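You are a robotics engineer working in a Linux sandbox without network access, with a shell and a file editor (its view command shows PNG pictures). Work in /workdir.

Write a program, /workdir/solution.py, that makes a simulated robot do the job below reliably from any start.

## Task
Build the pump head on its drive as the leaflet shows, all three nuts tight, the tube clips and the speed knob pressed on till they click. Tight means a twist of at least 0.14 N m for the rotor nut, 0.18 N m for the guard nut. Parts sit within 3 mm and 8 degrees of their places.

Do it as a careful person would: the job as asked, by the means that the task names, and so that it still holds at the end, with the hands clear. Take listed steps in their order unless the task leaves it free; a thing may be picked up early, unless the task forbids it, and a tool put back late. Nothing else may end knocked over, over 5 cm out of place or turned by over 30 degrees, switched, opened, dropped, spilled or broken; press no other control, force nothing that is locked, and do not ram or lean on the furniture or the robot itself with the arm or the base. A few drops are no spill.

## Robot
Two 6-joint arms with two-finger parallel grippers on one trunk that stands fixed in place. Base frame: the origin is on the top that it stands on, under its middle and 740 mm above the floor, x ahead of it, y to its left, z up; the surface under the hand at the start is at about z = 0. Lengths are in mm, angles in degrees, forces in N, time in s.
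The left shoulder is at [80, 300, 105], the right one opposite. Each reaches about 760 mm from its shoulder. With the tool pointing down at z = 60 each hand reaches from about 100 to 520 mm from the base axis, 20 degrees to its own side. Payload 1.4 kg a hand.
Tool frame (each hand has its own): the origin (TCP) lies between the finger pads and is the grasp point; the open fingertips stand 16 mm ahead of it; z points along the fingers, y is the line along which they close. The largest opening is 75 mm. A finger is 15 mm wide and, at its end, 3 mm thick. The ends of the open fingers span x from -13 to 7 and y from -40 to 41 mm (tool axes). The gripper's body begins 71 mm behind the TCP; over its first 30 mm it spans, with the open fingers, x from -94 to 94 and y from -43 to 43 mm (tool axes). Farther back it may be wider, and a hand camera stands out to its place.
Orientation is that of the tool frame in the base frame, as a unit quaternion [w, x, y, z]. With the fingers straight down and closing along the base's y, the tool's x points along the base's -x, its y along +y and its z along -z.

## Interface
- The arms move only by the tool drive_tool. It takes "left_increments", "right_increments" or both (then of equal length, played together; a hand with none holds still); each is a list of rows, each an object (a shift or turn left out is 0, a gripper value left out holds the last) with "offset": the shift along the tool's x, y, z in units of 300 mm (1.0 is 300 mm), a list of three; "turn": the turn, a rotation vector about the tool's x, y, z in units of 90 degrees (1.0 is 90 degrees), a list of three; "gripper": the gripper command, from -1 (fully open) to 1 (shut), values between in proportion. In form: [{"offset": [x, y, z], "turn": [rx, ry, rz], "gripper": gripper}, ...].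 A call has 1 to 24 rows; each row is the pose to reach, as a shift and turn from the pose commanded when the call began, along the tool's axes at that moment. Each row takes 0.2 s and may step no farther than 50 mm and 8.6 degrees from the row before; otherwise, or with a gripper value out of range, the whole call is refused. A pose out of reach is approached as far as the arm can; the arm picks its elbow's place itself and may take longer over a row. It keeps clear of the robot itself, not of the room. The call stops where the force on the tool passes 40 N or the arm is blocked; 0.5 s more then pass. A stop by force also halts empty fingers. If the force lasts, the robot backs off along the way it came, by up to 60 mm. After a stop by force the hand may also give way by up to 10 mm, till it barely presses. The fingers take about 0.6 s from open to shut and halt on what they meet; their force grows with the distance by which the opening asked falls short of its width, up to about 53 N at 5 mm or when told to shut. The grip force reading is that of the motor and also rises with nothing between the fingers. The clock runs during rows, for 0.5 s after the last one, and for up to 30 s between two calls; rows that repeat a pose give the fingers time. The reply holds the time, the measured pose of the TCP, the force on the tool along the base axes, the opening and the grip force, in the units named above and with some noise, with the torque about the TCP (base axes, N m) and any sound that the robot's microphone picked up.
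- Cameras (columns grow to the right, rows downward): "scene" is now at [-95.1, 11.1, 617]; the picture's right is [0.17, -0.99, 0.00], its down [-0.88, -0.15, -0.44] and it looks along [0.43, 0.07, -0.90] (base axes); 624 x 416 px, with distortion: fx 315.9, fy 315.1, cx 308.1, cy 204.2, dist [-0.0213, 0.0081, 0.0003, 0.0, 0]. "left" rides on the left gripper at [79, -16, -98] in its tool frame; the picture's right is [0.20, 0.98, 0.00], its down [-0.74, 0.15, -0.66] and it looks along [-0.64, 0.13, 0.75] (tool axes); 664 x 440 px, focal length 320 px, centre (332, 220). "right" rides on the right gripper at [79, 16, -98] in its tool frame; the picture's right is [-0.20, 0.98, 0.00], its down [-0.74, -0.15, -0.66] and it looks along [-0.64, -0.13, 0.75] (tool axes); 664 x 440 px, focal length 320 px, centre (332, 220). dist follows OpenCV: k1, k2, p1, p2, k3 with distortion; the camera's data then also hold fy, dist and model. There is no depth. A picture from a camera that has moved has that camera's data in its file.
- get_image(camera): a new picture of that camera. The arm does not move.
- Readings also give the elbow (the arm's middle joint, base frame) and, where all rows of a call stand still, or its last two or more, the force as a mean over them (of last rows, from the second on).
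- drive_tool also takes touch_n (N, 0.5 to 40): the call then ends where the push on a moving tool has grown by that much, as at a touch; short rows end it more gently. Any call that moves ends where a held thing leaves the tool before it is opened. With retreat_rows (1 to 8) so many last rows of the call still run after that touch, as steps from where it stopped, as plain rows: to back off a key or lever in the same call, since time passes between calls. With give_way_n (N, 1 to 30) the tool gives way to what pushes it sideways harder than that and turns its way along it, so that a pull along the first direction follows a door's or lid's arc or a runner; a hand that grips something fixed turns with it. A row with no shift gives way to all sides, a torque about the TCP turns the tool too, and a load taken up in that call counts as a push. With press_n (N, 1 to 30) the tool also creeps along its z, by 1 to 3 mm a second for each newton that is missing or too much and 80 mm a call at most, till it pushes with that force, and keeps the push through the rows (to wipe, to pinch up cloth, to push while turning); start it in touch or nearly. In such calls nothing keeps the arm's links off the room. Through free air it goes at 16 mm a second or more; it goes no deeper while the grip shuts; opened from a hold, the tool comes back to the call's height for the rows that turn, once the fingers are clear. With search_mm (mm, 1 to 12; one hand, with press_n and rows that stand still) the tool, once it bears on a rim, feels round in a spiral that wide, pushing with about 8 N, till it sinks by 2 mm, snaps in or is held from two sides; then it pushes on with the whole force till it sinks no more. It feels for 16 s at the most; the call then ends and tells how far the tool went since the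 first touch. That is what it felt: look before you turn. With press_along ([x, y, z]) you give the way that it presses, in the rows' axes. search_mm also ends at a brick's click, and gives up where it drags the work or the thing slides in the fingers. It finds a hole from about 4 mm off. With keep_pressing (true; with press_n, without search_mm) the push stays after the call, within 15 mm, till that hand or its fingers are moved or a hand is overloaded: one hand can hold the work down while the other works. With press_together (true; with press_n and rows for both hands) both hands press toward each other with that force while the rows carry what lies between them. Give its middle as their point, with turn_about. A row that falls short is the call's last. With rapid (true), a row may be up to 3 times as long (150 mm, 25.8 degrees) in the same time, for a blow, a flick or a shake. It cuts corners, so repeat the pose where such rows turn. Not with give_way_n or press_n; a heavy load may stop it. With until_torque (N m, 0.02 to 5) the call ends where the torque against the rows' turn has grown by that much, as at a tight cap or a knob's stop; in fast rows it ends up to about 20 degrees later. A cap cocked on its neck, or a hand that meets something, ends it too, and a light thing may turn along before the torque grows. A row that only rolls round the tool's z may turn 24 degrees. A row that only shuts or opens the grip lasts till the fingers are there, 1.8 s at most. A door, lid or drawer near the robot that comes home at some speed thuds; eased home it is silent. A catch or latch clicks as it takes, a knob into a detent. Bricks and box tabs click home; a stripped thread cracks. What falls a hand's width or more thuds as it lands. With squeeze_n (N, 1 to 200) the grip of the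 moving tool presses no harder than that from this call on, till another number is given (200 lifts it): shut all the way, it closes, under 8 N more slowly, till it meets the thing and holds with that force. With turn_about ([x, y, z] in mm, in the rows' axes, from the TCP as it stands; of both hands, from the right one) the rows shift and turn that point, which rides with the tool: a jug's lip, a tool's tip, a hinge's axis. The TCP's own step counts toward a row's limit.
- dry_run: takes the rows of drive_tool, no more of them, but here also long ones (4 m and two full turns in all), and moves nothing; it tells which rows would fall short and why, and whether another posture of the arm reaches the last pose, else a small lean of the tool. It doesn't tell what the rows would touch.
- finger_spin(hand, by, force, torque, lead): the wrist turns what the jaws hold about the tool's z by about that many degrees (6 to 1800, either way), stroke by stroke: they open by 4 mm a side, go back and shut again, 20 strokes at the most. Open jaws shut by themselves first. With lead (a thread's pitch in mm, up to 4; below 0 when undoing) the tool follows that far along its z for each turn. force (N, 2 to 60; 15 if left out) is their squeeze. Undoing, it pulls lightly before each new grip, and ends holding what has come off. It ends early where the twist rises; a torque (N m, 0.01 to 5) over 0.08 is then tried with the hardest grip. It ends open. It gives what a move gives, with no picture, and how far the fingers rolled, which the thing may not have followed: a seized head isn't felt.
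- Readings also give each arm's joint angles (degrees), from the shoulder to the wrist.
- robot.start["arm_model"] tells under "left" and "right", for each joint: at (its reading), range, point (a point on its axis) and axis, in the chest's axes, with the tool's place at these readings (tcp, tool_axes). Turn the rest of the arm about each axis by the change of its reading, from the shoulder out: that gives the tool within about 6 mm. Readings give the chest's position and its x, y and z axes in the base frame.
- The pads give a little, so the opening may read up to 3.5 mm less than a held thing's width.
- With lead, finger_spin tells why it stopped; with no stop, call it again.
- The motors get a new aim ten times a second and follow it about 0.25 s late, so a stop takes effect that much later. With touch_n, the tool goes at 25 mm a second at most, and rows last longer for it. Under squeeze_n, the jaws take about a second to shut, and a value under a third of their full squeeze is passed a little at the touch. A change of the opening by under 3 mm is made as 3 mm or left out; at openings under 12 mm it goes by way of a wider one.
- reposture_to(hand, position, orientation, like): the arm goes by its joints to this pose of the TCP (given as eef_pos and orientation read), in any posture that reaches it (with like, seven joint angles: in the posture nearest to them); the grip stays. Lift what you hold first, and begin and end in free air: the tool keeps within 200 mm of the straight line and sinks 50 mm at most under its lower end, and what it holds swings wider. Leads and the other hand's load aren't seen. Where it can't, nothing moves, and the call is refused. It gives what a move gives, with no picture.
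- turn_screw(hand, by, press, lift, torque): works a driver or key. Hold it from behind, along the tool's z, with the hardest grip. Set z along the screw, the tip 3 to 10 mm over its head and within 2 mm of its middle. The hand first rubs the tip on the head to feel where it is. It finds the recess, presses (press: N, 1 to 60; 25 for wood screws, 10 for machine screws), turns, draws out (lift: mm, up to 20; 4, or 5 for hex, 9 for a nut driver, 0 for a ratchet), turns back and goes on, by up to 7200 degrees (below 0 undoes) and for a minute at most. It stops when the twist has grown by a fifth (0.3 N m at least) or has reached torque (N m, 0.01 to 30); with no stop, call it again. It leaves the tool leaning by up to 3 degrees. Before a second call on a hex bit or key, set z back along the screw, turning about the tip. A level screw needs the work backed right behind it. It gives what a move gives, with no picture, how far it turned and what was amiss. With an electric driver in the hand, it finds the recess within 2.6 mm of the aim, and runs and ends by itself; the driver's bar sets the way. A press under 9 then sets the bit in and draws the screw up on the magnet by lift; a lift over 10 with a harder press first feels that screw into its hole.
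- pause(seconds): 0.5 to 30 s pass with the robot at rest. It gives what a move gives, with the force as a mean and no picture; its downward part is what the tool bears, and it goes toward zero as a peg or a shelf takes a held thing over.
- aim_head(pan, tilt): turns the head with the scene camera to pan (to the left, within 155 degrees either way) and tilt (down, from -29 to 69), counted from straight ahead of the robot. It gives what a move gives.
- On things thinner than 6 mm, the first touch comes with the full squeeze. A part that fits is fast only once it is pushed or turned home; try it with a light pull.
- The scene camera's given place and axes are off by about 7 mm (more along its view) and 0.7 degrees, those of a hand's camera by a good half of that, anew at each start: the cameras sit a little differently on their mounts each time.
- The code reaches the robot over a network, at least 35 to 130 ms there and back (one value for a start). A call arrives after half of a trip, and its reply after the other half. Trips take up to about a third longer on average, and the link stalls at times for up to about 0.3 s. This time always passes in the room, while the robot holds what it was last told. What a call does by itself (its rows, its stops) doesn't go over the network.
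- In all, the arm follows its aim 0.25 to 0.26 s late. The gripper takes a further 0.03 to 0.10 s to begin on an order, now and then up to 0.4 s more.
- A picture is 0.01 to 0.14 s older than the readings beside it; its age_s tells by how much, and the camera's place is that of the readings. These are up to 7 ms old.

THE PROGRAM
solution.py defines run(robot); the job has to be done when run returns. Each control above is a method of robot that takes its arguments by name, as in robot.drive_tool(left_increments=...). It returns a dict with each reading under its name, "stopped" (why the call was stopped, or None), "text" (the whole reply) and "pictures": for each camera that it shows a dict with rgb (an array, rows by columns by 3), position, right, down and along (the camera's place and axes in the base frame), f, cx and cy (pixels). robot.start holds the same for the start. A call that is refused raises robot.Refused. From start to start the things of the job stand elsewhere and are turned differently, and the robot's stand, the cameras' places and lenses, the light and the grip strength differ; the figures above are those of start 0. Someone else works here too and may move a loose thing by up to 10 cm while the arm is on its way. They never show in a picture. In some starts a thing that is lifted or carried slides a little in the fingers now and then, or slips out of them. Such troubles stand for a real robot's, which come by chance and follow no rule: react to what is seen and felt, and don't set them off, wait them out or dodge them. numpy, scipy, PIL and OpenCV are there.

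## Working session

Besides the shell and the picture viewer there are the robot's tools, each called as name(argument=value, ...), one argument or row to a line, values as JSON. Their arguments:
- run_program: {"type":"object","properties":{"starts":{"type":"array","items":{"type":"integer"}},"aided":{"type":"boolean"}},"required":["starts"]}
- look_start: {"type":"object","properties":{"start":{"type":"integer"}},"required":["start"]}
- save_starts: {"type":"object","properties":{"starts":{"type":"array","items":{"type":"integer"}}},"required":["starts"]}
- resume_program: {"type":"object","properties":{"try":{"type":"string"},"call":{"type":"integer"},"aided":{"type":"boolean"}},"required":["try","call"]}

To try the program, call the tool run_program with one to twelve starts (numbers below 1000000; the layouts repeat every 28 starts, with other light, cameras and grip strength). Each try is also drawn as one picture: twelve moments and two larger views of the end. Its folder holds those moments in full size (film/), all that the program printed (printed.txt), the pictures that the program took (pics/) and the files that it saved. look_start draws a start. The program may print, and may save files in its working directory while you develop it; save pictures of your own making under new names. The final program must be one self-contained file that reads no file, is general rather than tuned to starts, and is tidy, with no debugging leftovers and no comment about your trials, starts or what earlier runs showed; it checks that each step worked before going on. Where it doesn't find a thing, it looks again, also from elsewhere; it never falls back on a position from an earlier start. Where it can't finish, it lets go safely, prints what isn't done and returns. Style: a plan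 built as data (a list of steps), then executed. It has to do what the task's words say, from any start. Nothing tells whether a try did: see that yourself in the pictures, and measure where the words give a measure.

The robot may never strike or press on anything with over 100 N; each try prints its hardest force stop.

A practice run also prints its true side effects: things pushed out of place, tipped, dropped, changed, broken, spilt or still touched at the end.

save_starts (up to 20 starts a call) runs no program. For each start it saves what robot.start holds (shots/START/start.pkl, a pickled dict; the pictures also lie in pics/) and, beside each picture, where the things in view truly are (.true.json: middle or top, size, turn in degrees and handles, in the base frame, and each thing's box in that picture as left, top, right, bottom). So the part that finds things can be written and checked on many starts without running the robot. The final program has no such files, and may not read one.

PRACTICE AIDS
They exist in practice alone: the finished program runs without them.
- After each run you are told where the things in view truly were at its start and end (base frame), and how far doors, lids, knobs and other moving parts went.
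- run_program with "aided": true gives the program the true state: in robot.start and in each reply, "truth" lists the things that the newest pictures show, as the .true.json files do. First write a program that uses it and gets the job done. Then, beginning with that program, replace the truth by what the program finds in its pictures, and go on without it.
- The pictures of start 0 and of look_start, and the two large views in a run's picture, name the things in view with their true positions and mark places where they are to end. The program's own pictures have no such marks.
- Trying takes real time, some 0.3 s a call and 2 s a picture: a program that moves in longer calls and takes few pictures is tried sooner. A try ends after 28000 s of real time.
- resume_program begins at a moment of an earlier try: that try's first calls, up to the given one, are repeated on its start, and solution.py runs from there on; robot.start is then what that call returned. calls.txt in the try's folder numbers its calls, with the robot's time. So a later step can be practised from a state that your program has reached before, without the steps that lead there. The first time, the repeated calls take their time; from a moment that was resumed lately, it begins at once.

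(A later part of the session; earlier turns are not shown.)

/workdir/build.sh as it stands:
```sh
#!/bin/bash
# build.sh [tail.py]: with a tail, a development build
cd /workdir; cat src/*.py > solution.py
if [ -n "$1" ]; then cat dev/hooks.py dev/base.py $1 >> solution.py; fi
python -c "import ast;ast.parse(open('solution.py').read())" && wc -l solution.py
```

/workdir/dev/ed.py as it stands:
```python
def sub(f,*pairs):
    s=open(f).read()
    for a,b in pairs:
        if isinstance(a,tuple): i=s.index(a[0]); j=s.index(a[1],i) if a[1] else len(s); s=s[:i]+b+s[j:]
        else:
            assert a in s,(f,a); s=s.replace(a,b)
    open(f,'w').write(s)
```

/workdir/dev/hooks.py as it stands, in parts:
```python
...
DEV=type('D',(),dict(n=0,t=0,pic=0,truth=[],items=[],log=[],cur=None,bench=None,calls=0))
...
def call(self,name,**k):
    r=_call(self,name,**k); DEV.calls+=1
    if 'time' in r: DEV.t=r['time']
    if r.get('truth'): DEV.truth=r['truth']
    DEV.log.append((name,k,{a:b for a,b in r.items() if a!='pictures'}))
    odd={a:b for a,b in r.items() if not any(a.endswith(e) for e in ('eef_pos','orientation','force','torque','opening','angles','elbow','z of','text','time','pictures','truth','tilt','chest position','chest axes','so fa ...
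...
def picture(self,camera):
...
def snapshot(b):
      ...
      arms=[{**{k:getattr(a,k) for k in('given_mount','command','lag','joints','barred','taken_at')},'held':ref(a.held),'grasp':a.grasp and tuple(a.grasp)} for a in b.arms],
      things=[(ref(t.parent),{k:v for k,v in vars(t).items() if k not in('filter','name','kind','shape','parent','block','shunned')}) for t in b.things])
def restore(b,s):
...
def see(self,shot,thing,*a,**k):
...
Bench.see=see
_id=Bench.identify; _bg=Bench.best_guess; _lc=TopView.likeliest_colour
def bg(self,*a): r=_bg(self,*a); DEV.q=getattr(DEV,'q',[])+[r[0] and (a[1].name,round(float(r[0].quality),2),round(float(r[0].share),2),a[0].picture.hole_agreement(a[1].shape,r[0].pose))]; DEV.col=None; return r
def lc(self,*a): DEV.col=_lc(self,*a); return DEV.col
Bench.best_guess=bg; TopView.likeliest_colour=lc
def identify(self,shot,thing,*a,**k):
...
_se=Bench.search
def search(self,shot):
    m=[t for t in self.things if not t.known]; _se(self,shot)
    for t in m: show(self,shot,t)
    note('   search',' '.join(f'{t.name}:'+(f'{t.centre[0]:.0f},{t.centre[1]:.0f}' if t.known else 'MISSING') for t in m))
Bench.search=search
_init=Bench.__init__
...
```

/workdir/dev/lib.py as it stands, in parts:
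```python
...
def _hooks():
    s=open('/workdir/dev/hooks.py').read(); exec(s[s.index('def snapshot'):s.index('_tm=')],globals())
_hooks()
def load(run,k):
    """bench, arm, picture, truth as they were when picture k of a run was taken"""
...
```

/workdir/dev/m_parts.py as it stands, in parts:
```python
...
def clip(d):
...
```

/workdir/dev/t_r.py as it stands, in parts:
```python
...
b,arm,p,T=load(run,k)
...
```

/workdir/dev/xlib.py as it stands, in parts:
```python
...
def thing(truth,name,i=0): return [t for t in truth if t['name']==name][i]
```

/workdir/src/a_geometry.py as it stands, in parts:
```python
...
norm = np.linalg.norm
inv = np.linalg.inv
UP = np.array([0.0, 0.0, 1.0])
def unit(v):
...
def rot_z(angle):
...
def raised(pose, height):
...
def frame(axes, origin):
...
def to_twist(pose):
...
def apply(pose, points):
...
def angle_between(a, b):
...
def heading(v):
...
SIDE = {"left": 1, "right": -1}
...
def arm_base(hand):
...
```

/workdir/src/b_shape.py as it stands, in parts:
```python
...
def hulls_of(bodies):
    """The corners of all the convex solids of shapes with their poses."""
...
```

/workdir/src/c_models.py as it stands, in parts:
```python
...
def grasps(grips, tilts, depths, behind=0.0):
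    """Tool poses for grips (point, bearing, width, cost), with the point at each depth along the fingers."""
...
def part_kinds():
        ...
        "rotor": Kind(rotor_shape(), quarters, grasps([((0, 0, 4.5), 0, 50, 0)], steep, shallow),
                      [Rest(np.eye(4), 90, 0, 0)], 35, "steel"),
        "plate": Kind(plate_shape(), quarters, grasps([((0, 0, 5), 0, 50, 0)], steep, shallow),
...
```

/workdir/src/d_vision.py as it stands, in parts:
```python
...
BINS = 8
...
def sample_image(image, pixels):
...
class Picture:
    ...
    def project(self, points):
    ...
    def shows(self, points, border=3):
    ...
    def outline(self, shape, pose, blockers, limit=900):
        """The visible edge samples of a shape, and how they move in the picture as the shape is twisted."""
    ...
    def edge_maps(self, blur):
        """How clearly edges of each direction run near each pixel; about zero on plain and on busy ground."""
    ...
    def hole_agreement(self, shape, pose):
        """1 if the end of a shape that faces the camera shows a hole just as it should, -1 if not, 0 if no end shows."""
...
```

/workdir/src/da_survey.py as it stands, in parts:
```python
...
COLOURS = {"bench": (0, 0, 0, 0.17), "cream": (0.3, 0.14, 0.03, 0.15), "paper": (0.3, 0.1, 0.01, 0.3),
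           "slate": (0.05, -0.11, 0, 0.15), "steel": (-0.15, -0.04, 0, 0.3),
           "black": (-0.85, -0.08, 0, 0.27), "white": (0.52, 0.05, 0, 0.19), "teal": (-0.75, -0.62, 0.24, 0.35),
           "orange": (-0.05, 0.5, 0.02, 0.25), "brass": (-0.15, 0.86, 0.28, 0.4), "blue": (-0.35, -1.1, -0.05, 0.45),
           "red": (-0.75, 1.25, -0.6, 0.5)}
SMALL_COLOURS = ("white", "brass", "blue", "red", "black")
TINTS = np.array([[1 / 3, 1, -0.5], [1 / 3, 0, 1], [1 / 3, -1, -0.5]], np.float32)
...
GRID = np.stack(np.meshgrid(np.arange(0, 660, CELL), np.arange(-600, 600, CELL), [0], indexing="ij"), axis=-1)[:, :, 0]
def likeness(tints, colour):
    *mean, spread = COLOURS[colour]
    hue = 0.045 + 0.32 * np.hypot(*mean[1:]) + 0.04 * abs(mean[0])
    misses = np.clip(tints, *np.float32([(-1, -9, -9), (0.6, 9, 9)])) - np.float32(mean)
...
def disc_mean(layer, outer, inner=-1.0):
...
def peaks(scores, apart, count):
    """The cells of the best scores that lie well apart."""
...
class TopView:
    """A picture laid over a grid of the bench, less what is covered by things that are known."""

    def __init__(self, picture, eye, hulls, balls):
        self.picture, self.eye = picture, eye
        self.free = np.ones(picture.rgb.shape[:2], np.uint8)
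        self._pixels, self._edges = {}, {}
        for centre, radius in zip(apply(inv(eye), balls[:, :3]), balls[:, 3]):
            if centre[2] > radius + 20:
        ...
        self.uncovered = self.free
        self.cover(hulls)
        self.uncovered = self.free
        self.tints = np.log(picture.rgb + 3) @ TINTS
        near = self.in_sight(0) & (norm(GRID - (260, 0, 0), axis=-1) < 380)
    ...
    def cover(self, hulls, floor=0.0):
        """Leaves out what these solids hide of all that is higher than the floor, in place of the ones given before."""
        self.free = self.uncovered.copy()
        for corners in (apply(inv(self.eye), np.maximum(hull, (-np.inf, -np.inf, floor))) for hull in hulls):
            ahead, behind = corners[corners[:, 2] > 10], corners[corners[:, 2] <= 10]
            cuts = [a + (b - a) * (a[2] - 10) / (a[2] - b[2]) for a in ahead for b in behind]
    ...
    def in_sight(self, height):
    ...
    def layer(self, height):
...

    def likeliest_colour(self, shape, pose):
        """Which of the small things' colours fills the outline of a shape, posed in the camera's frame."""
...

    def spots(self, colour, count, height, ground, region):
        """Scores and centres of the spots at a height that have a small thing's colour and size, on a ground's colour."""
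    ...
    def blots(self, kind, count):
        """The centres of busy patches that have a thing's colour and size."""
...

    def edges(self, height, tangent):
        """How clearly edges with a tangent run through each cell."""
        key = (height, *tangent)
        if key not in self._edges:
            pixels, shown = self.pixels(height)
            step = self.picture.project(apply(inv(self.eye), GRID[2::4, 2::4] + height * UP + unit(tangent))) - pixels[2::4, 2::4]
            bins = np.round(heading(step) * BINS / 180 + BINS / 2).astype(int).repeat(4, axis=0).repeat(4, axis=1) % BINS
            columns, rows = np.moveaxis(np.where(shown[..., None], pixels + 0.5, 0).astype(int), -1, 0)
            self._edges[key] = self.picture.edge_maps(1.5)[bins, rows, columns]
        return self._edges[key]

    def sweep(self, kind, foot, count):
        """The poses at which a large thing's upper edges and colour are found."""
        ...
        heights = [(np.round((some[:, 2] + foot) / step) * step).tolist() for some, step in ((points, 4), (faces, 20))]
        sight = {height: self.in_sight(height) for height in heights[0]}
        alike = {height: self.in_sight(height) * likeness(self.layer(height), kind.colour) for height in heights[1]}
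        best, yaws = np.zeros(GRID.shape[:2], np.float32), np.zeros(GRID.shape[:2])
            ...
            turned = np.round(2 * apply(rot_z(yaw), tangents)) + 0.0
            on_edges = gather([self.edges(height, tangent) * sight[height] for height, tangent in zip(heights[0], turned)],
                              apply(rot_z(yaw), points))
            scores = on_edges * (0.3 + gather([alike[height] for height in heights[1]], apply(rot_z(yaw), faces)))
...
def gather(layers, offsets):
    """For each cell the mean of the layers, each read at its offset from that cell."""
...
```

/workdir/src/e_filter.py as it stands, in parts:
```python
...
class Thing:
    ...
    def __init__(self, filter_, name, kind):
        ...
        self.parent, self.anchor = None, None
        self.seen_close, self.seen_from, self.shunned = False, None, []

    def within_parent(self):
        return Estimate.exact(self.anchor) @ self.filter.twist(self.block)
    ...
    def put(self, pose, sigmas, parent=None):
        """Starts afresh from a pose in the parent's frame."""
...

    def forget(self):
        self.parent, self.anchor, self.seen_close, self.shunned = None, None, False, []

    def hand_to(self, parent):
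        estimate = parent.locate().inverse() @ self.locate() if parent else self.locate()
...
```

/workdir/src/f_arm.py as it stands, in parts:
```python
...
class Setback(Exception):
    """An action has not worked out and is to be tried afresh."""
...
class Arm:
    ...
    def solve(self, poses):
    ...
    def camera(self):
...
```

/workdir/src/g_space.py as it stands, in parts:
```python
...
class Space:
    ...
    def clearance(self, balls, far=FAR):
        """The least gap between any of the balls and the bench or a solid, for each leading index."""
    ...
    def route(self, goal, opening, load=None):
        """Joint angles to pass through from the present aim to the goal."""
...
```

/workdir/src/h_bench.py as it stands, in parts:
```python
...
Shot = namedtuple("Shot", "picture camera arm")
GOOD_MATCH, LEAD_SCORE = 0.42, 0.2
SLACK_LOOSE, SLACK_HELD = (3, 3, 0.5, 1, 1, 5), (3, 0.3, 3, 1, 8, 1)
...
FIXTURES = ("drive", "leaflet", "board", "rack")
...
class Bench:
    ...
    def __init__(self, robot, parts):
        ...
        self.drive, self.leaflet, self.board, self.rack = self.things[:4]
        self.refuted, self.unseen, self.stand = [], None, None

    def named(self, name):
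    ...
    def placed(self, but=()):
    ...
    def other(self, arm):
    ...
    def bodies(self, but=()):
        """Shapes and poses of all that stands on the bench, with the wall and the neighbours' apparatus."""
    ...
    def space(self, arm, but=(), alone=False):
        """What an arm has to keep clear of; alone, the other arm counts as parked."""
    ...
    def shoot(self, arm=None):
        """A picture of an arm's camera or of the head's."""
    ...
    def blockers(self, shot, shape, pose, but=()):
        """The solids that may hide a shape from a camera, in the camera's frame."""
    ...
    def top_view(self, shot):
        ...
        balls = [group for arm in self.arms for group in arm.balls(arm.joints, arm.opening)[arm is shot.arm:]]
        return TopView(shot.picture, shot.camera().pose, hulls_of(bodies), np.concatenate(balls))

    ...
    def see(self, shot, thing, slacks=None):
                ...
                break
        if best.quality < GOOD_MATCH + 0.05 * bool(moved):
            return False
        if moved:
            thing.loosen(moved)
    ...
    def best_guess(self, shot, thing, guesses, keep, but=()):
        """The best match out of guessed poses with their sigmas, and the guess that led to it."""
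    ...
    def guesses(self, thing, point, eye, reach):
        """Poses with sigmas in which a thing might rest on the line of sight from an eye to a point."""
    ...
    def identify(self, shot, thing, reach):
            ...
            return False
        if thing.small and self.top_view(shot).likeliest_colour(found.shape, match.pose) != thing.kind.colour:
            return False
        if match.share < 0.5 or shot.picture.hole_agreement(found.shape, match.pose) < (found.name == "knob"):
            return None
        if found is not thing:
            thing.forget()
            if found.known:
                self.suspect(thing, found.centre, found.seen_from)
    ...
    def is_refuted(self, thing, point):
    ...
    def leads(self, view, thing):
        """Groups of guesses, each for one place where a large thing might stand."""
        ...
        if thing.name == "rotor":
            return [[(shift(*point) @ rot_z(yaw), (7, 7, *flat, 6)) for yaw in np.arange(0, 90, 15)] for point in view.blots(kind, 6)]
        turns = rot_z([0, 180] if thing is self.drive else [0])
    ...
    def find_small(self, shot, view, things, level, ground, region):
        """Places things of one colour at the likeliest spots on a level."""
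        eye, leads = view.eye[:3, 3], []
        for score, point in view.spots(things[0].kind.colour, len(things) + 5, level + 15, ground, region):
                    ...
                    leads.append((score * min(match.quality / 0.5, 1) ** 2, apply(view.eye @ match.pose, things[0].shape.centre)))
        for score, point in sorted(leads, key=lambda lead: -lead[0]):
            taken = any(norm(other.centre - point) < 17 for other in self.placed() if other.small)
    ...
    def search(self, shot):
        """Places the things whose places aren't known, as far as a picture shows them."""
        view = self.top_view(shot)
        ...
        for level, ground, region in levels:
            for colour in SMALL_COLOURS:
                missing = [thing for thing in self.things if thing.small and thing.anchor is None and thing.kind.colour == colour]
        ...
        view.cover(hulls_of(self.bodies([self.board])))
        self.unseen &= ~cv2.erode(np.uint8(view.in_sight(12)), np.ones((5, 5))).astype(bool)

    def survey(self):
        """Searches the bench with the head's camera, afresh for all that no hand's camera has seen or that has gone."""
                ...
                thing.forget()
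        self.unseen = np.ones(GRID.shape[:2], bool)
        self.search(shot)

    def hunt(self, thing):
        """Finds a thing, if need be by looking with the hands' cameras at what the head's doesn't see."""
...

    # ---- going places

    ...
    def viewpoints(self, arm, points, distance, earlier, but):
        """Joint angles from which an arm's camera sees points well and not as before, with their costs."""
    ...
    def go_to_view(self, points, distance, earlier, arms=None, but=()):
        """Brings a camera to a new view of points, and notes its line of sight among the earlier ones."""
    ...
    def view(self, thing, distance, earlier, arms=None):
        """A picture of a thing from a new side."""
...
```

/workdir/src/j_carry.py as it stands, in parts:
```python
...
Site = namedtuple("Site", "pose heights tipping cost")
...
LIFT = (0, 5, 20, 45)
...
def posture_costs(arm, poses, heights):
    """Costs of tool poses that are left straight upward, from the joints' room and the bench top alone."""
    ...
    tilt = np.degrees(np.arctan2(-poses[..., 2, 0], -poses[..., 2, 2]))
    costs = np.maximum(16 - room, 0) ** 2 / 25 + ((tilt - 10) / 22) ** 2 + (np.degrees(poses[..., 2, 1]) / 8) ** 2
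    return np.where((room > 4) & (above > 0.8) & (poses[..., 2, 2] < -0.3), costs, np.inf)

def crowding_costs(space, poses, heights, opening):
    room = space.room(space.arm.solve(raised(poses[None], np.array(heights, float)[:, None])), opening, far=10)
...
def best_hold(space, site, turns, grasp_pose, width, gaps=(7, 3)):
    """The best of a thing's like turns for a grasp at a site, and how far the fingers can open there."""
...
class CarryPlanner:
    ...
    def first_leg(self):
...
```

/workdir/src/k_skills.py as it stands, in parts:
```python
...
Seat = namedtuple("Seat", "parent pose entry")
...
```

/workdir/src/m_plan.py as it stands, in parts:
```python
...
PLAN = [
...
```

View /workdir/dev/v.png

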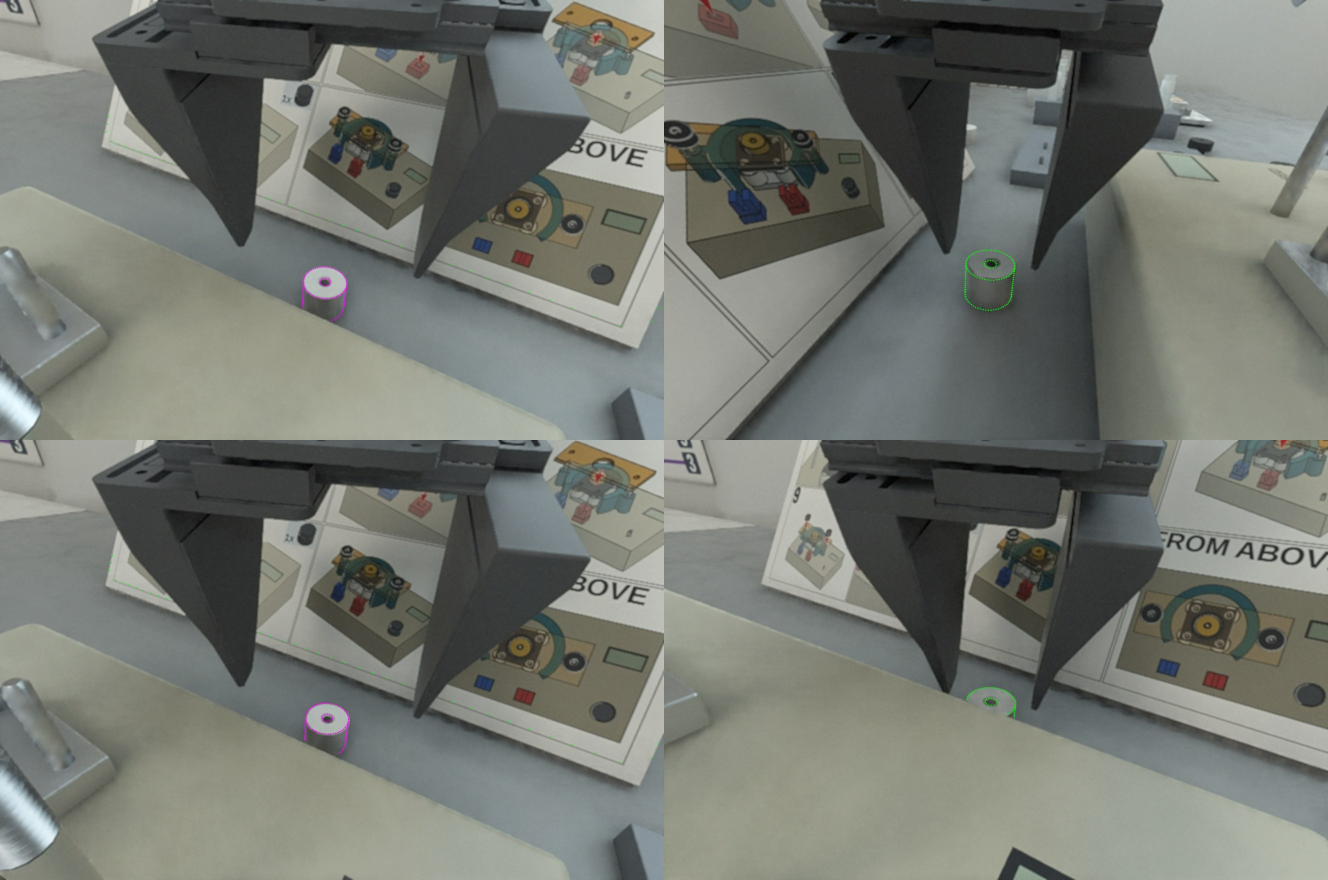

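```bash
cd /workdir && cat > /tmp/e3.py <<'EOF'
import sys; sys.path.insert(0,'/workdir/dev')
from ed import sub
sub('src/c_models.py',('35, "steel"),','35, "metal"),'))
sub('src/da_survey.py',
 ('"steel": (-0.15, -0.04, 0, 0.3),\n','"steel": (-0.15, -0.04, 0, 0.3), "metal": (-0.17, 0.01, 0, 0.7),\n'),
 ('SMALL_COLOURS = ("white", "brass", "blue", "red", "black")','VIVID = ("brass", "blue", "red")'),
 ('+ 0.04 * abs(mean[0])','+ 0.04 * abs(mean[0]) + 0.15 * max(spread - 0.3, 0)'),
 (('    def __init__(self, picture, eye, hulls, balls)','        self.picture, self.eye'),'    def __init__(self, picture, eye, robot_hulls, balls, hulls):\n'),
 (('        self.cover(hulls)\n        self.uncovered = self.free','        self.tints = np.log'),'''        self.cover(robot_hulls)
        self.uncovered = self.free
        self.cover(hulls)
'''),
 ('''(apply(inv(self.eye), np.maximum(hull, (-np.inf, -np.inf, floor))) for hull in hulls):
''','''hulls:
            corners = apply(inv(self.eye), np.maximum(corners, (-np.inf, -np.inf, floor)) if corners[:, 2].max() > floor else corners)
'''),
 (('    def likeliest_colour','    def spots('),'''    def shows_colour(self, kind, pose):
        """Whether a small thing's colour fills its outline, at a pose in the camera's frame."""
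        corners = kind.shape.corners
        shares = np.random.default_rng(0).dirichlet(np.full(len(corners), 3 / len(corners)), 150)
        pixels = self.picture.project(apply(pose, shares @ corners))[None]
        tints = sample_image(self.tints, pixels)[sample_image(self.uncovered, pixels) > 0]
        hues = np.array([COLOURS[colour][1:3] for colour in (*VIVID, "bench")])
        votes = np.bincount(norm(tints[:, None, 1:] - hues, axis=2).argmin(axis=1), minlength=4) * (1, 1, 1, 0.4)
        if votes.argmax() < len(VIVID):
            return kind.colour == VIVID[votes.argmax()]
        dark, light = np.percentile(tints[:, 0], (30, 85))
        return {"black": dark < -0.2, "white": light > -0.2}.get(kind.colour, False)

'''))
sub('src/e_filter.py',
 ('''        self.seen_close, self.seen_from, self.shunned = False, None, []
''','''        self.seen_close, self.seen_from, self.shunned = False, None, []
        self.lost_at = self.chances = None
'''),
 ('''    def forget(self):
''','''    def forget(self):
        if self.seen_close and self.known:
            self.lost_at, self.chances = self.centre, None
'''))
sub('src/h_bench.py',
 ('GOOD_MATCH, LEAD_SCORE = 0.42, 0.2','GOOD_MATCH, FAINT_MATCH, LEAD_SCORE = 0.42, 0.24, 0.2'),
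 ('self.refuted, self.unseen, self.stand = [], None, None','self.refuted, self.stand = [], None'),
 ('hulls_of(bodies), np.concatenate(balls))','hulls_of(bodies), np.concatenate(balls), hulls_of(self.bodies()))'),
 ('''        if best.quality < GOOD_MATCH + 0.05 * bool(moved):
            return False
''','''        if best.quality < GOOD_MATCH + 0.05 * bool(moved):
            return None if best.quality > FAINT_MATCH and not moved and thing.name not in FIXTURES else False
'''),
 (('        if thing.small and self.top_view(shot).likeliest_colour','        if found is not thing:\n'),'''        if match.share < 0.5 or shot.picture.hole_agreement(found.shape, match.pose) < (found.name == "knob"):
            return None
        if thing.small and not self.top_view(shot).shows_colour(found.kind, match.pose):
            return False
'''),
 ('view.blots(kind, 6)','view.blots(kind, 10)'),
 (('        eye, leads = view.eye[:3, 3], []','        for score, point in sorted(leads'),'''        kind, eye, leads = things[0].kind, view.eye[:3, 3], []
        for score, point in view.spots(kind.colour, len(things) + 5, level + 15, ground, region):
            if score > LEAD_SCORE and not self.is_refuted(things[0], point):
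                match = self.best_guess(shot, things[0], self.guesses(things[0], point, eye, 4), 3)[0]
                if match:
                    centre = apply(view.eye @ match.pose, kind.shape.centre)
                    if norm(np.cross(centre - point, unit(point - eye))) > 9:
                        centre = point + (point - eye) * 6 / (eye - point)[2]
                    leads.append((score * np.clip(match.quality / 0.5, 0.8 * (kind.colour in VIVID), 1) ** 2, centre))
'''),
 ('''as far as a picture shows them."""''','''as far as a picture shows them. Gives the cells that it shows."""'''),
 ('for colour in SMALL_COLOURS:','for colour in ("white", *VIVID, "black"):'),
 ('        self.unseen &= ~cv2.erode(','        return cv2.erode('),
 ('''        self.unseen = np.ones(GRID.shape[:2], bool)
        self.search(shot)
''','''        return self.search(shot)
'''),
 (('    def hunt(','    # ---- going places'),'''    def first_chances(self, thing, seen):
        """How likely each cell in the arms' reach is to hold a thing that the head's camera has not found."""
        cells = GRID[::3, ::3] + 12 * UP
        room = self.space(self.arms[0], [self.board]).clearance(np.concatenate([cells, 0 * cells[..., :1]], axis=-1)[:, :, None])
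        reach = np.min([norm(cells - arm_base(hand), axis=-1) for hand in SIDE], axis=0)
        free = ((room > 8) & (reach < 560) & (cells[..., 0] > 80)).repeat(3, 0).repeat(3, 1)[:len(GRID), :GRID.shape[1]]
        from_middle = norm(GRID - (self.drive.centre if self.drive.known else (300, 0, 0)), axis=-1)
        chances = free * np.where(seen, 0.08, 1) * np.exp(-from_middle / 150)
        if thing.lost_at is not None:
            chances += np.where(free, 0.6, 0.1) * np.exp(-(norm((GRID - thing.lost_at)[..., :2], axis=-1) / 110) ** 2)
        return chances

    def hunt(self, thing):
        """Finds a thing, if need be by looking with the hands' cameras at one likely place after another."""
        seen = self.survey()
        if thing.chances is None and not thing.known:
            thing.chances = self.first_chances(thing, seen)
        for _ in range(12):
            if thing.known:
                return
            cell = peaks(disc_mean(thing.chances, 45) * np.sqrt(thing.chances), 0, 1)[0]
            away = norm(GRID - GRID[cell], axis=-1)
            points = GRID[(thing.chances > 0.3 * thing.chances[cell]) & (away < 90)]
            try:
                seen = (away < 25) | self.search(self.shoot(self.go_to_view(points[::len(points) // 30 + 1] + 12 * UP, 240, [])))
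            except Setback:
                seen = away < 70
            if not thing.known:
                thing.chances[seen] *= 0.03
        if not thing.known:
            self.refuted.clear()
            raise Setback(f"the {thing.name} is nowhere to be seen")

'''))
sub('dev/hooks.py',
 ("_lc=TopView.likeliest_colour","_lc=TopView.shows_colour"),("TopView.likeliest_colour=lc","TopView.shows_colour=lc"),
 ("m=[t for t in self.things if not t.known]; _se(self,shot)","m=[t for t in self.things if not t.known]; r=_se(self,shot)"),
 ("else 'MISSING') for t in m))\n","else 'MISSING') for t in m)); return r\n"),
 ("'block','shunned')","'block','shunned','chances')"))
EOF
python /tmp/e3.py; cd dev; cat > t_colr.py <<'EOF'
from lib import *
from collections import Counter
C=Counter(); bad=[]
for run in sys.argv[1:]:
    ks=[int(m.group(1)) for l in open(glob.glob(f'../runs/{run}*/notes.txt')[0]) if (m:=re.match(r'\[\d+ t\d+ p(\d+)\]    identify',l))]
    for k in sorted(set(ks)):
        try: b,arm,p,T=load(run,k); b2=load(run,k+1)[0]
        except Exception: continue
        shot=Shot(p,arm.camera,arm); view=b.top_view(shot)
        for t in b2.placed():
            if t.small and t.seen_close and not t.parent:
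                pose=inv(view.eye)@t.pose; o=p.outline(t.shape,pose,b.blockers(shot,t.shape,t.pose,[b.named(t.name)]))
                if o.share>0.5 and o.weights.sum()>15:
                    res=[c for c in('white','black',*VIVID) if view.shows_colour(t.kind._replace(colour=c),pose)]
                    C[t.kind.colour,tuple(res)]+=1
                    if t.kind.colour not in res: bad.append((run,k,t.name,res))
print(C,bad)
EOF
python t_colr.py 014_start114 014_start113 014_start120 014_start121 014_start116 014_start93; python t_r.py 014_start113 17 rotor | tail -10 | cut -c1-140; time python t_sv.py $(seq 0 27) | cut -c1-200
```

```text
Counter({('white', ('white',)): 18, ('black', ('black',)): 9, ('red', ('red',)): 5, ('blue', ('blue',)): 4, ('black', ('white',)): 4, ('white', ('white', 'black')): 3, ('brass', ('brass',)): 2}) [('014_start121', 51, 'knob', ['white']), ('014_start121', 71, 'knob', ['white']), ('014_start121', 113, 'knob', ['white']), ('014_start121', 131, 'knob', ['white'])]
[ 237. -237.] (np.float64(0.18), np.float64(1.0), array([ 234.66, -244.53,    0.1 ]), np.float32(0.74))
[ 240. -303.] (np.float64(0.17), np.float64(1.0), array([ 239.8 , -305.49,    0.05]), np.float32(0.75))
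[ 357. -306.] (np.float64(0.22), np.float64(1.0), array([ 359.13, -310.03,    0.09]), np.float32(0.81))
[231. 288.] (np.float64(0.45), np.float64(1.0), array([243.74, 298.4 ,   0.17]), np.float32(0.74))
[189.  -3.] (np.float64(0.21), np.float64(1.0), array([198.82,  -9.4 ,  -0.01]), np.float32(0.77))
[ 237. -267.] (np.float64(0.18), np.float64(1.0), array([ 226.51, -282.91,    0.31]), np.float32(0.9))
[ 156. -123.] (np.float64(0.22), np.float64(1.0), array([ 162.41, -121.6 ,   -0.  ]), np.float32(0.77))
[165.  15.] (np.float64(0.21), np.float64(1.0), array([157.06,  19.  ,  -0.01]), np.float32(0.83))
[ 252. -210.] (np.float64(0.14), np.float64(0.92), array([ 254.58, -210.31,    0.02]), np.float32(0.82))
[258. 369.] (np.float64(0.24), np.float64(1.0), array([276.17, 380.23,   0.3 ]), np.float32(0.45))
0 leaflet(498,90,-2) board(355,-152,90) rack(367,-363,89) t7
1 leaflet(509,91,-2) board(378,-179,90) rack(380,-365,89) t7
2 leaflet(511,80,-2) board(381,-183,90) rack(382,-374,90) t7
3 leaflet(517,60,-0) board(390,-134,95) rack:- PLATE:545,-185y-13 GUARDNUT2:547,341y0 KNOB:395,-440y0 t7
4 leaflet(501,92,-2) board(374,-179,90) rack(374,-369,90) track:- t7
5 leaflet(516,-3,-6) rack:- t7
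6 leaflet(481,59,-0) board(330,-153,95) rack:- ROLLER4:319,603y0 TRACK:307,358y76 t7
7 leaflet(452,51,43) rack:- rotor:- ROLLER4:663,-139y0 blueclip:- t7
8 leaflet(513,131,-2) board(382,-173,89) rack(381,-362,90) KNOB:287,-120y0 t7
9 leaflet(507,102,-1) board(386,-165,90) rack(389,-356,90) ROLLER4:461,-197y0 plate:- track:- KNOB:483,-156y0 t7
10 leaflet(514,48,0) board(388,-176,89) rack(389,-357,90) track:- t7
11 leaflet(510,74,4) board(359,-188,88) rack(390,-370,91) ROLLER2:469,-191y0 track:- t8
12 leaflet(491,-108,-0) rack:- ROLLER4:515,-508y0 t8
13 leaflet(494,-55,2) rack:- track:- blueclip:- KNOB:476,-445y0 t7
14 leaflet(512,-48,2) rack:- roller4:- TRACK:475,331y32 GUARDNUT2:400,-439y0 t8
15 leaflet(644,172,174) board:- rack:- roller2:- roller3:- roller4:- ROTORNUT:228,182y0 track:- blueclip:- GUARDNUT2:122,100y0 knob:- t7
16 leaflet(508,-27,-2) rack:- rotor:- TRACK:401,202y31 KNOB:280,-304y0 t7
17 leaflet(504,106,-3) board(381,-171,90) rack:- rotor:- ROLLER4:470,-444y0 plate:- track:- t7
18 leaflet(468,46,-0) board(338,-224,90) rack:- ROLLER3:444,5y0 ROLLER4:444,35y0 plate:- KNOB:418,-394y0 t7
19 leaflet(497,74,0) board(381,-179,90) rack(386,-370,91) t8
20 leaflet(513,-15,5) rack:- blueclip:- t9
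21 leaflet(505,84,-3) board(382,-174,89) rack(381,-363,89) rotor:- plate:- TRACK:487,402y14 t7
22 leaflet(512,73,-1) board(385,-175,90) rack(389,-365,90) TRACK:501,400y-17 t7
23 leaflet(502,-100,2) rack:- roller2:- roller3:- roller4:- t8
24 leaflet(477,148,1) board(388,-178,90) rack(391,-365,90) rotor:- plate(180,214,73) TRACK:346,275y18 t7
25 leaflet(513,-11,3) rack:- blueclip:- redclip:- KNOB:471,-448y0 t7
26 leaflet(522,-8,-4) rack:- TRACK:456,285y-36 blueclip:- t7
27 leaflet(504,71,2) board(388,-172,91) rack(394,-362,91) ROLLER4:359,-34y0 ROTORNUT:425,103y0 t8
real	3m27.512s
user	3m50.099s
sys	0m1.514s
```

```bash
cd /workdir/dev; grep "knob" ../runs/014_start121/notes.txt | grep identify | cut -c1-170 | head -5; python - <<'EOF'
from lib import *
for k in (51,71):
    b,arm,p,T=load('014_start121',k); b2=load('014_start121',k+1)[0]; shot=Shot(p,arm.camera,arm); view=b.top_view(shot); t=b2.named('knob')
    pose=inv(view.eye)@t.pose; c=t.shape.corners; sh=np.random.default_rng(0).dirichlet(np.full(len(c),3/len(c)),150); px=p.project(apply(pose,sh@c))[None]
    print(t.centre,[x['centre'] for x in T if 'knob' in x['name']],np.percentile(sample_image(view.tints,px)[0,:,0],(10,30,50,85)),px.mean(1), (view.in_sight(0)).sum())
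    cv2.imwrite('v.png',cv2.imread(f'../runs/014_start121/o{k:03d}.jpg')[::2,::2])
EOF
```

```text
[235 t423 p48]    identify knob True [('guard nut 2', 0.45, 0.74, 0), ('knob', 0.82, 0.52, 1)] black [ 509.3 -171.6    9.6] tilt 0.0
[622 t1039 p113]    identify guard nut 2 False [('knob', 0.76, 1.0, 1), ('guard nut 2', 0.47, 1.0, -1)] None [ 558.1 -227.2   12.8] tilt 0.0
[739 t1245 p131]    identify guard nut 2 False [('knob', 0.84, 1.0, 1), ('guard nut 2', 0.48, 1.0, -1)] None [ 558.1 -227.2   12.8] tilt 0.0
[ 509.4  -171.78    9.58] [[553.0, -220.0, 10.0]] [0.02 0.04 0.07 0.1 ] [[368.28 209.13]] 6251
[ 509.27 -171.88    9.59] [[553.0, -220.0, 10.0]] [0.03 0.05 0.07 0.09] [[296.89 210.38]] 3903
```

View /workdir/dev/v.png

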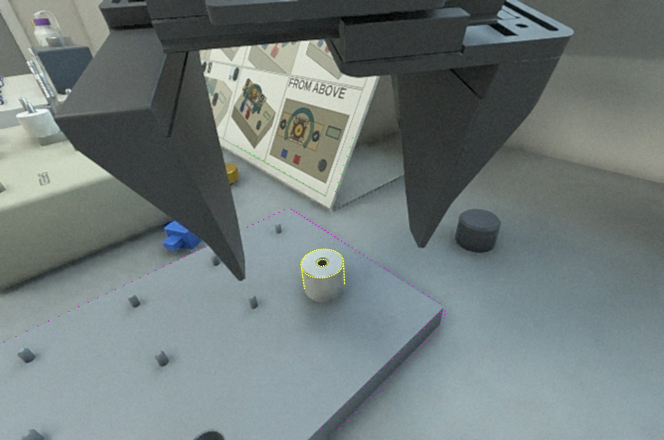

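```bash
cd /workdir/dev; cat > t_hist.py <<'EOF'
import pickle,sys,glob,numpy as np
# when did things move while not in a hand? (aided runs)
for run in sys.argv[1:]:
    log=pickle.load(open(glob.glob(f'/workdir/runs/{run}*/log.pkl')[0],'rb')); last={}
    for i,(n,k,r) in enumerate(log):
        T=r.get('truth') or []; names=[t['name'] for t in T]
        for t in T:
            if t['name'] in('roller','guard nut'): continue
            c=np.array(t['centre']); p=last.get(t['name'])
            if p and c[2]<62 and p[1][2]<62 and np.linalg.norm(c-p[1])>4 and abs(c[2]-p[1][2])<12: print(run,t['name'],'calls',p[0],i+1,p[1],c,'tilt',t['tilt'])
            last[t['name']]=(i+1,c)
EOF
python t_hist.py 014_start121 014_start120 014_start114 014_start113; grep -v "   see" ../runs/014_start121/notes.txt | grep "p4[6-9]\]\|p5[0-3]\]" | cut -c1-160
```

```text
014_start121 collection tube calls 3 4 [ 385. -365.   42.] [ 309. -365.   42.] tilt 0
014_start121 collection tube calls 76 77 [ 309. -365.   42.] [ 385. -365.   42.] tilt 0
014_start121 speed knob calls 256 257 [ 502. -164.   10.] [ 553. -220.   10.] tilt 0
014_start121 collection tube calls 92 589 [ 385. -365.   42.] [ 309. -365.   42.] tilt 0
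014_start120 collection tube calls 3 4 [ 385. -365.   42.] [ 309. -365.   42.] tilt 0
014_start120 collection tube calls 71 75 [ 309. -365.   42.] [ 461. -365.   42.] tilt 0
014_start120 collection tube calls 78 123 [ 461. -365.   42.] [ 347. -365.   42.] tilt 0
014_start120 collection tube calls 125 126 [ 347. -365.   42.] [ 309. -365.   42.] tilt 0
014_start120 collection tube calls 128 129 [ 309. -365.   42.] [ 347. -365.   42.] tilt 0
014_start120 collection tube calls 138 236 [ 347. -365.   42.] [ 309. -365.   42.] tilt 0
014_start120 collection tube calls 237 238 [ 309. -365.   42.] [ 347. -365.   42.] tilt 0
014_start120 collection tube calls 244 245 [ 347. -365.   42.] [ 309. -365.   42.] tilt 0
014_start120 collection tube calls 246 247 [ 309. -365.   42.] [ 347. -365.   42.] tilt 0
014_start120 collection tube calls 249 250 [ 347. -365.   42.] [ 309. -365.   42.] tilt 0
014_start120 collection tube calls 251 252 [ 309. -365.   42.] [ 347. -365.   42.] tilt 0
014_start120 collection tube calls 261 333 [ 347. -365.   42.] [ 309. -365.   42.] tilt 0
014_start120 collection tube calls 334 335 [ 309. -365.   42.] [ 347. -365.   42.] tilt 0
014_start120 collection tube calls 341 342 [ 347. -365.   42.] [ 309. -365.   42.] tilt 0
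014_start120 collection tube calls 343 344 [ 309. -365.   42.] [ 347. -365.   42.] tilt 0
014_start120 collection tube calls 346 347 [ 347. -365.   42.] [ 309. -365.   42.] tilt 0
014_start120 collection tube calls 348 349 [ 309. -365.   42.] [ 347. -365.   42.] tilt 0
014_start114 collection tube calls 3 4 [ 385. -365.   42.] [ 309. -365.   42.] tilt 0
014_start114 collection tube calls 487 488 [ 309. -365.   42.] [ 423. -365.   42.] tilt 0
014_start114 collection tube calls 500 516 [ 423. -365.   42.] [ 309. -365.   42.] tilt 0
014_start114 tube track calls 623 624 [332. 444.  19.] [335. 448.  19.] tilt 0
014_start114 tube track calls 639 640 [336. 448.  19.] [340. 451.  19.] tilt 0
014_start114 collection tube calls 648 648 [ 309. -365.   42.] [ 347. -365.   42.] tilt 0
014_start114 collection tube calls 648 649 [ 347. -365.   42.] [ 309. -365.   42.] tilt 0
014_start114 collection tube calls 649 649 [ 309. -365.   42.] [ 347. -365.   42.] tilt 0
014_start114 collection tube calls 649 650 [ 347. -365.   42.] [ 309. -365.   42.] tilt 0
014_start114 tube track calls 702 703 [341. 451.  19.] [345. 454.  19.] tilt 0
014_start114 tube track calls 730 731 [345. 454.  19.] [351. 454.  19.] tilt 1
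014_start114 tube track calls 734 735 [349. 452.  56.] [318. 303.  59.] tilt 1
014_start114 tube track calls 737 738 [314. 306.  30.] [315. 305.  19.] tilt 0
014_start113 collection tube calls 3 4 [ 385. -365.   42.] [ 309. -365.   42.] tilt 0
014_start113 pump rotor calls 41 42 [347. 257.  17.] [261. 297.  17.] tilt 0
014_start113 collection tube calls 145 146 [ 309. -365.   42.] [ 385. -365.   42.] tilt 0
[225 t410 p46] miss [-1.03  0.87 -2.3   0.31  0.4   0.32]
[226 t412 p46] down 0 [-2.79  0.01 -6.09 -0.07 -0.28 -0.24] [-0.6, 0.5, 0.2]
[227 t413 p46] sink 4.9 [-1.59 -0.55 12.15 -0.08 -0.39 -0.36] [-0.5, 0.6, 0.0]
[229 t417 p46] sink -5 [-1.98 -0.84  1.19 -0.21 -0.23 -0.18] [-0.6, 0.2, 6.4]
[232 t419 p47] misfit roller 1 [0.86 0.59 0.12]
[232 t419 p47] CHECKPOINT 12 232 cpu 29
[235 t423 p48]    identify roller 2 True [('roller 2', 0.82, 0.75, 0)] white [ 447.3 -198.9   22. ] tilt 0.0
[235 t423 p48]    identify blue clip None [None] None [416.8 -79.4   7.6] tilt 0.0
[235 t423 p48]    identify knob True [('guard nut 2', 0.45, 0.74, 0), ('knob', 0.82, 0.52, 1)] black [ 509.3 -171.6    9.6] tilt 0.0
[235 t423 p48] leg right (22, (0, 0, 10), 40, 6) 36.1 7 0 [364.58 111.01  62.88]
[243 t432 p49] closed in [ 0.65 -1.02  0.11  0.32  0.19  0.03] [0.6, -1.2, 0.7]
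[246 t435 p50] SETBACK the roller 2 can't reach its seat with this grasp
[253 t445 p50] set down [-3.56 -2.11  0.51  0.31 -0.64  0.07] [-0.4, 0.3, -0.1]
[258 t449 p51]    identify roller 2 True [('roller 2', 0.85, 0.76, 0)] white [ 449.9 -198.6   22.6] tilt 0.0
[258 t449 p51]    identify blue clip True [('blue clip', 0.77, 1.0, 0)] blue [413.5 -80.1   7.7] tilt 89.0
[258 t449 p51] leg right (22, (0, 0, 10), 40, 6) 35.9 7 0 [364.62 110.86  62.88]
[266 t459 p52] closed in [ 1.08 -1.23  0.34 -0.15 -0.06  0.08] [0.2, -0.2, -0.2]
```

```bash
cd /workdir && cat > /tmp/e4.py <<'EOF'
import sys; sys.path.insert(0,'/workdir/dev')
from ed import sub
sub('src/j_carry.py',
 (('    costs = np.maximum(16 - room, 0)','def crowding_costs'),'''    costs = (np.maximum(16 - room, 0) ** 2 / 25 + np.maximum(8 - room, 0) ** 2 + ((tilt - 10) / 22) ** 2
             + (np.degrees(poses[..., 2, 1]) / 8) ** 2)
    return np.where((room > 2) & (above > 0.8) & (poses[..., 2, 2] < -0.3), costs, np.inf)


'''))
EOF
python /tmp/e4.py; cd dev; python - <<'EOF'
from lib import *
b,arm,p,T=load('014_start121',51); b1,arm,p,T=load('014_start121',50); t=arm.held; s=PLAN[2]; seat=Seat(b1.named(s.parent),s.pose,s.entry); site=seat_site(seat)
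print(to_twist(arm.grasp.pose@t.within_parent().pose))
for g in (arm.grasp.pose,inv(t.within_parent().pose)):
    poses=site.pose@t.kind.turns@g; c=posture_costs(arm,poses,site.heights); i=np.argsort(c)[:6]
    print(c[i], crowding_costs(b1.space(arm,alone=True),poses[i],site.heights,24), arm.solve(raised(poses[i[0]],np.array([0,43.]))))
t=b.named('roller 2'); t0=time.time()
pl=CarryPlanner(b,t,[Site(t.pose,LIFT,0,0),site]); leg,c=pl.first_leg(); print(leg.arm.hand,t.kind.grasps[leg.grasp][1:],c,leg.take.cost,leg.put.cost,time.time()-t0)
EOF
```

```text
[ 0.5   0.01  0.54  0.01 -0.19  0.  ]
[1.91 1.92 1.93 1.93 1.93 1.93] [  inf   inf  3.72   inf  8.85 11.15] [[ 45.9   36.09 -18.49 -43.36  26.54  33.45]
 [ 45.86  36.34 -28.67 -33.41  26.56  33.49]]
[1.88 1.9  1.9  1.91 1.91 1.91] [  inf   inf  3.51   inf  8.51 11.15] [[ 45.91  36.15 -18.55 -43.2   26.42  33.52]
 [ 45.87  36.4  -28.73 -33.24  26.44  33.56]]
right (22, (0, 0, 10), 40, 6) 36.186020790518874 2.0733520192922117 3.112668771226664 0.7001938819885254
```

```bash
cd /workdir && cat > /tmp/e5.py <<'EOF'
import sys; sys.path.insert(0,'/workdir/dev')
from ed import sub
sub('src/da_survey.py',
 ("        self._pixels, self._edges = {}, {}\n","        self._pixels = {}\n"),
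 (('    def edges(self, height, tangent):','    def sweep('),'''    def edges(self, height, tangent):
        """How clearly edges with a tangent run through each cell."""
        pixels = self.pixels(height)[0]
        step = self.picture.project(apply(inv(self.eye), GRID[2::4, 2::4] + height * UP + unit(np.array(tangent)))) - pixels[2::4, 2::4]
        bins = np.round(heading(step) * BINS / 180 + BINS / 2).astype(int).repeat(4, axis=0).repeat(4, axis=1) % BINS
        sight = self.in_sight(height)
        columns, rows = np.moveaxis(np.where(sight[..., None], pixels + 0.5, 0).astype(int), -1, 0)
        return self.picture.edge_maps(1.5)[bins, rows, columns] * sight

'''),
 ("        sight = {height: self.in_sight(height) for height in heights[0]}\n","        edges = lru_cache(maxsize=120)(self.edges)\n"),
 ("gather([self.edges(height, tangent) * sight[height] for height, tangent in zip(heights[0], turned)],\n                              apply(rot_z(yaw), points))",
  "gather([edges(height, tuple(tangent)) for height, tangent in zip(heights[0], turned)], apply(rot_z(yaw), points))"),
 ("alike = {height: self.in_sight(height) * likeness(self.layer(height), kind.colour) for height in heights[1]}","alike = {height: self.in_sight(height) * likeness(self.layer(height), kind.colour) for height in set(heights[1])}"))
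sub('dev/hooks.py',("    if 'time' in r: DEV.t=r['time']\n","    if 'time' in r: DEV.t=r['time']\n    if DEV.t>LIMIT: raise RuntimeError('dev time limit')\n"))
EOF
python /tmp/e5.py; cat > dev/x6.py <<'EOF'
SPECIAL=()
LIMIT=1500
EOF
cd dev; time python t_mem.py | sed -n 4,5p;  python t_sv.py 1 2 | cut -c1-200
```

```text
search {'VmHWM': 220, 'RssAnon': 111, 'RssFile': 54}
identify {'VmHWM': 220, 'RssAnon': 138, 'RssFile': 54}
1 leaflet(509,91,-2) board(378,-179,90) rack(380,-365,89) t5
2 leaflet(511,80,-2) board(381,-183,90) rack(382,-374,90) t5
real	0m9.761s
user	0m10.878s
sys	0m0.108s
```

```bash
cd /workdir/dev; cat > t_w.py <<'EOF'
from lib import *
for run,k in (('014_start114',17),('014_start114',29),('014_start114',56),('014_start114',67),('014_start114',100),('014_start120',33),('014_start121',55)):
    b,arm,p,T=load(run,k); t=arm.held; shot=Shot(p,arm.camera,arm); t0=time.time()
    r=[b.see(shot,x) for x in (t,b.drive,b.named('rotor'))]
    w=b.other(arm); V=sorted(b.viewpoints(w,t.outposts,170,[],[t]),key=lambda v:v[0]); ray=unit(t.centre-arm.camera().pose[:3,3])
    print(run,k,t.name,r,len(V),[(round(v[0],1),round(angle_between(v[3],ray)),round(angle_between(v[3],-UP))) for v in V[:3]], len(b.space(w).route(V[0][2],75)),round(time.time()-t0,1))
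b,arm,p,T=load('014_start114',48); print(b.see(Shot(p,arm.camera,arm),b.named('roller 3')))
b,arm,p,T=load('014_start113',14); print(b.see(Shot(p,arm.camera,arm),b.named('rotor')))
b,arm,p,T=load('014_start114',110); t=b.named('track'); s=PLAN[7]; site=seat_site(Seat(b.drive,s.pose,s.entry))
for k in range(110,135):
    b,arm,p,T=load('014_start114',k); t=b.named('track')
    if t.seen_close and not t.parent: break
leg,c=CarryPlanner(b,t,[Site(t.pose,LIFT,0,0),site]).first_leg(); print(k,leg.arm.hand,t.kind.grasps[leg.grasp][1:],c,leg.take.cost,leg.put.cost)
EOF
python t_w.py; cd ..; ./build.sh dev/x6.py
```

```text
2576 solution.py
Traceback (most recent call last):
  File "/workdir/dev/t_w.py", line 6, in <module>
    print(run,k,t.name,r,len(V),[(round(v[0],1),round(angle_between(v[3],ray)),round(angle_between(v[3],-UP))) for v in V[:3]], len(b.space(w).route(V[0][2],75)),round(time.time()-t0,1))
                                                                                                                                                     ~^^^
IndexError: list index out of range
```

```bash
cd /workdir/dev; python - <<'EOF'
s=open('t_w.py').read()
s=s.replace("w=b.other(arm); V=sorted(b.viewpoints(w,t.outposts,170,[],[t]),key=lambda v:v[0]); ray","w=b.other(arm); VV=[sorted(b.viewpoints(w,t.outposts,d,[],[t]),key=lambda v:v[0]) for d in (170,205,240,280,320)]; ray")
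s=s.replace("len(V),[(round(v[0],1),round(angle_between(v[3],ray)),round(angle_between(v[3],-UP))) for v in V[:3]], len(b.space(w).route(V[0][2],75)),","[(len(V),*[(round(float(v[0]),1),round(angle_between(v[3],ray)),round(angle_between(v[3],-UP))) for v in V[:1]]) for V in VV],")
open('t_w.py','w').write(s)
EOF
python t_w.py
```

```text
014_start114 17 rotor [True, True, True] [(0,), (0,), (5, (11.1, 78, 90)), (10, (10.1, 78, 90)), (13, (10.1, 78, 90))] 0.5
014_start114 29 roller 2 [True, True, True] [(0,), (0,), (9, (12.9, 104, 89)), (16, (10.9, 126, 60)), (10, (11.7, 120, 60))] 0.4
014_start114 56 roller 3 [True, True, True] [(0,), (0,), (8, (11.9, 82, 90)), (13, (10.9, 107, 90)), (15, (10.7, 98, 75))] 0.3
014_start114 67 roller 4 [True, True, True] [(0,), (0,), (5, (11.9, 73, 89)), (10, (11.0, 87, 89)), (11, (11.6, 80, 74))] 0.3
014_start114 100 rotor nut [True, True, None] [(0,), (0,), (4, (12.3, 77, 89)), (11, (10.6, 90, 89)), (11, (11.6, 90, 89))] 0.3
014_start120 33 roller 2 [True, True, True] [(0,), (2, (21.6, 152, 89)), (12, (10.9, 93, 89)), (15, (10.1, 91, 74)), (15, (9.9, 102, 60))] 0.3
014_start121 55 roller 2 [True, True, True] [(0,), (0,), (2, (16.0, 67, 89)), (2, (15.6, 67, 89)), (2, (17.6, 52, 89))] 0.3
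True
FalseTraceback (most recent call last):
  File "/workdir/dev/t_w.py", line 13, in <module>
    leg,c=CarryPlanner(b,t,[Site(t.pose,LIFT,0,0),site]).first_leg(); print(k,leg.arm.hand,t.kind.grasps[leg.grasp][1:],c,leg.take.cost,leg.put.cost)
                                                                              ^^^^^^^
AttributeError: 'NoneType' object has no attribute 'arm'
```

```bash
cd /workdir/dev; cat > t_tr.py <<'EOF'
from lib import *
for k in range(110,135):
    b,arm,p,T=load('014_start114',k); t=b.named('track')
    if t.seen_close and not t.parent: break
s=PLAN[7]; site=seat_site(Seat(b.drive,s.pose,s.entry)); print(k,t.pose[:3,3],heading(t.pose[:3,0]),b.drive.pose[:3,3],heading(b.drive.pose[:3,0]),heading(b.named('rotor').pose[:3,0]))
for arm in b.arms:
    sp=b.space(arm,[t],alone=True)
    for i in range(0,len(t.kind.grasps),5):
        G=t.kind.grasps[i:i+5]; P=np.array([g.pose for g in G]); 
        pc=posture_costs(arm,site.pose@P,site.heights)
        room=sp.room(arm.solve(raised((site.pose@P)[None],np.array(site.heights,float)[:,None])),G[0].width+6,far=10).min(0)
        tk=np.array([best_hold(sp,Site(t.pose,LIFT,0,0),t.kind.turns,g.pose,g.width).cost for g in G])
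        if np.isfinite(pc).any() or np.isfinite(tk).any(): print(arm.hand[0],round(90-heading(G[0].point)),round(heading(P[0][:3,1])-90),'seat',pc.round(0),'room',room.round(1),'take',tk.round(0))
EOF
python t_tr.py
```

```text
116 [331.54 432.8   -0.  ] -113.82194130120635 [351.64  35.58   0.  ] -90.88608066059035 -6.111619193723022
l 0 0 seat [inf inf 14.  2.  4.] room [-50.  -50.    4.5   4.1   3.4] take [inf inf inf inf inf]
l 0 -180 seat [inf inf inf inf inf] room [-50. -50. -50. -50. -50.] take [0. 0. 1. 2. 4.]
l 20 -200 seat [inf inf inf inf inf] room [-50. -50. -50. -50. -50.] take [0. 0. 1. 2. 4.]
l -20 20 seat [inf inf  1.  2.  4.] room [-50.  -50.   -1.5  -1.2  -0.7] take [20. inf inf inf inf]
l -20 -160 seat [inf inf inf inf inf] room [-50. -50. -50. -50. -50.] take [0. 0. 1. 2. 4.]
l 40 -220 seat [inf inf inf inf inf] room [-50. -50. -50. -50. -50.] take [0. 0. 1. 2. 4.]
l -40 40 seat [inf 19.  0.  2.  4.] room [-50.   -2.6  -2.6  -2.8  -3.4] take [ 1.  0.  1. 12. inf]
l -40 -140 seat [inf inf inf inf inf] room [-50. -50. -50. -50. -50.] take [0. 0. 1. 2. 4.]
r 0 -180 seat [inf inf inf inf  4.] room [-50.  -50.  -50.  -50.    3.8] take [inf inf inf inf inf]
r 20 -200 seat [inf inf inf  2.  4.] room [-50.  -50.  -50.    2.1   0.7] take [inf inf inf inf inf]
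r 40 -220 seat [inf inf inf  2.  4.] room [-50.  -50.  -50.   -2.8  -2.6] take [inf inf inf inf inf]
```

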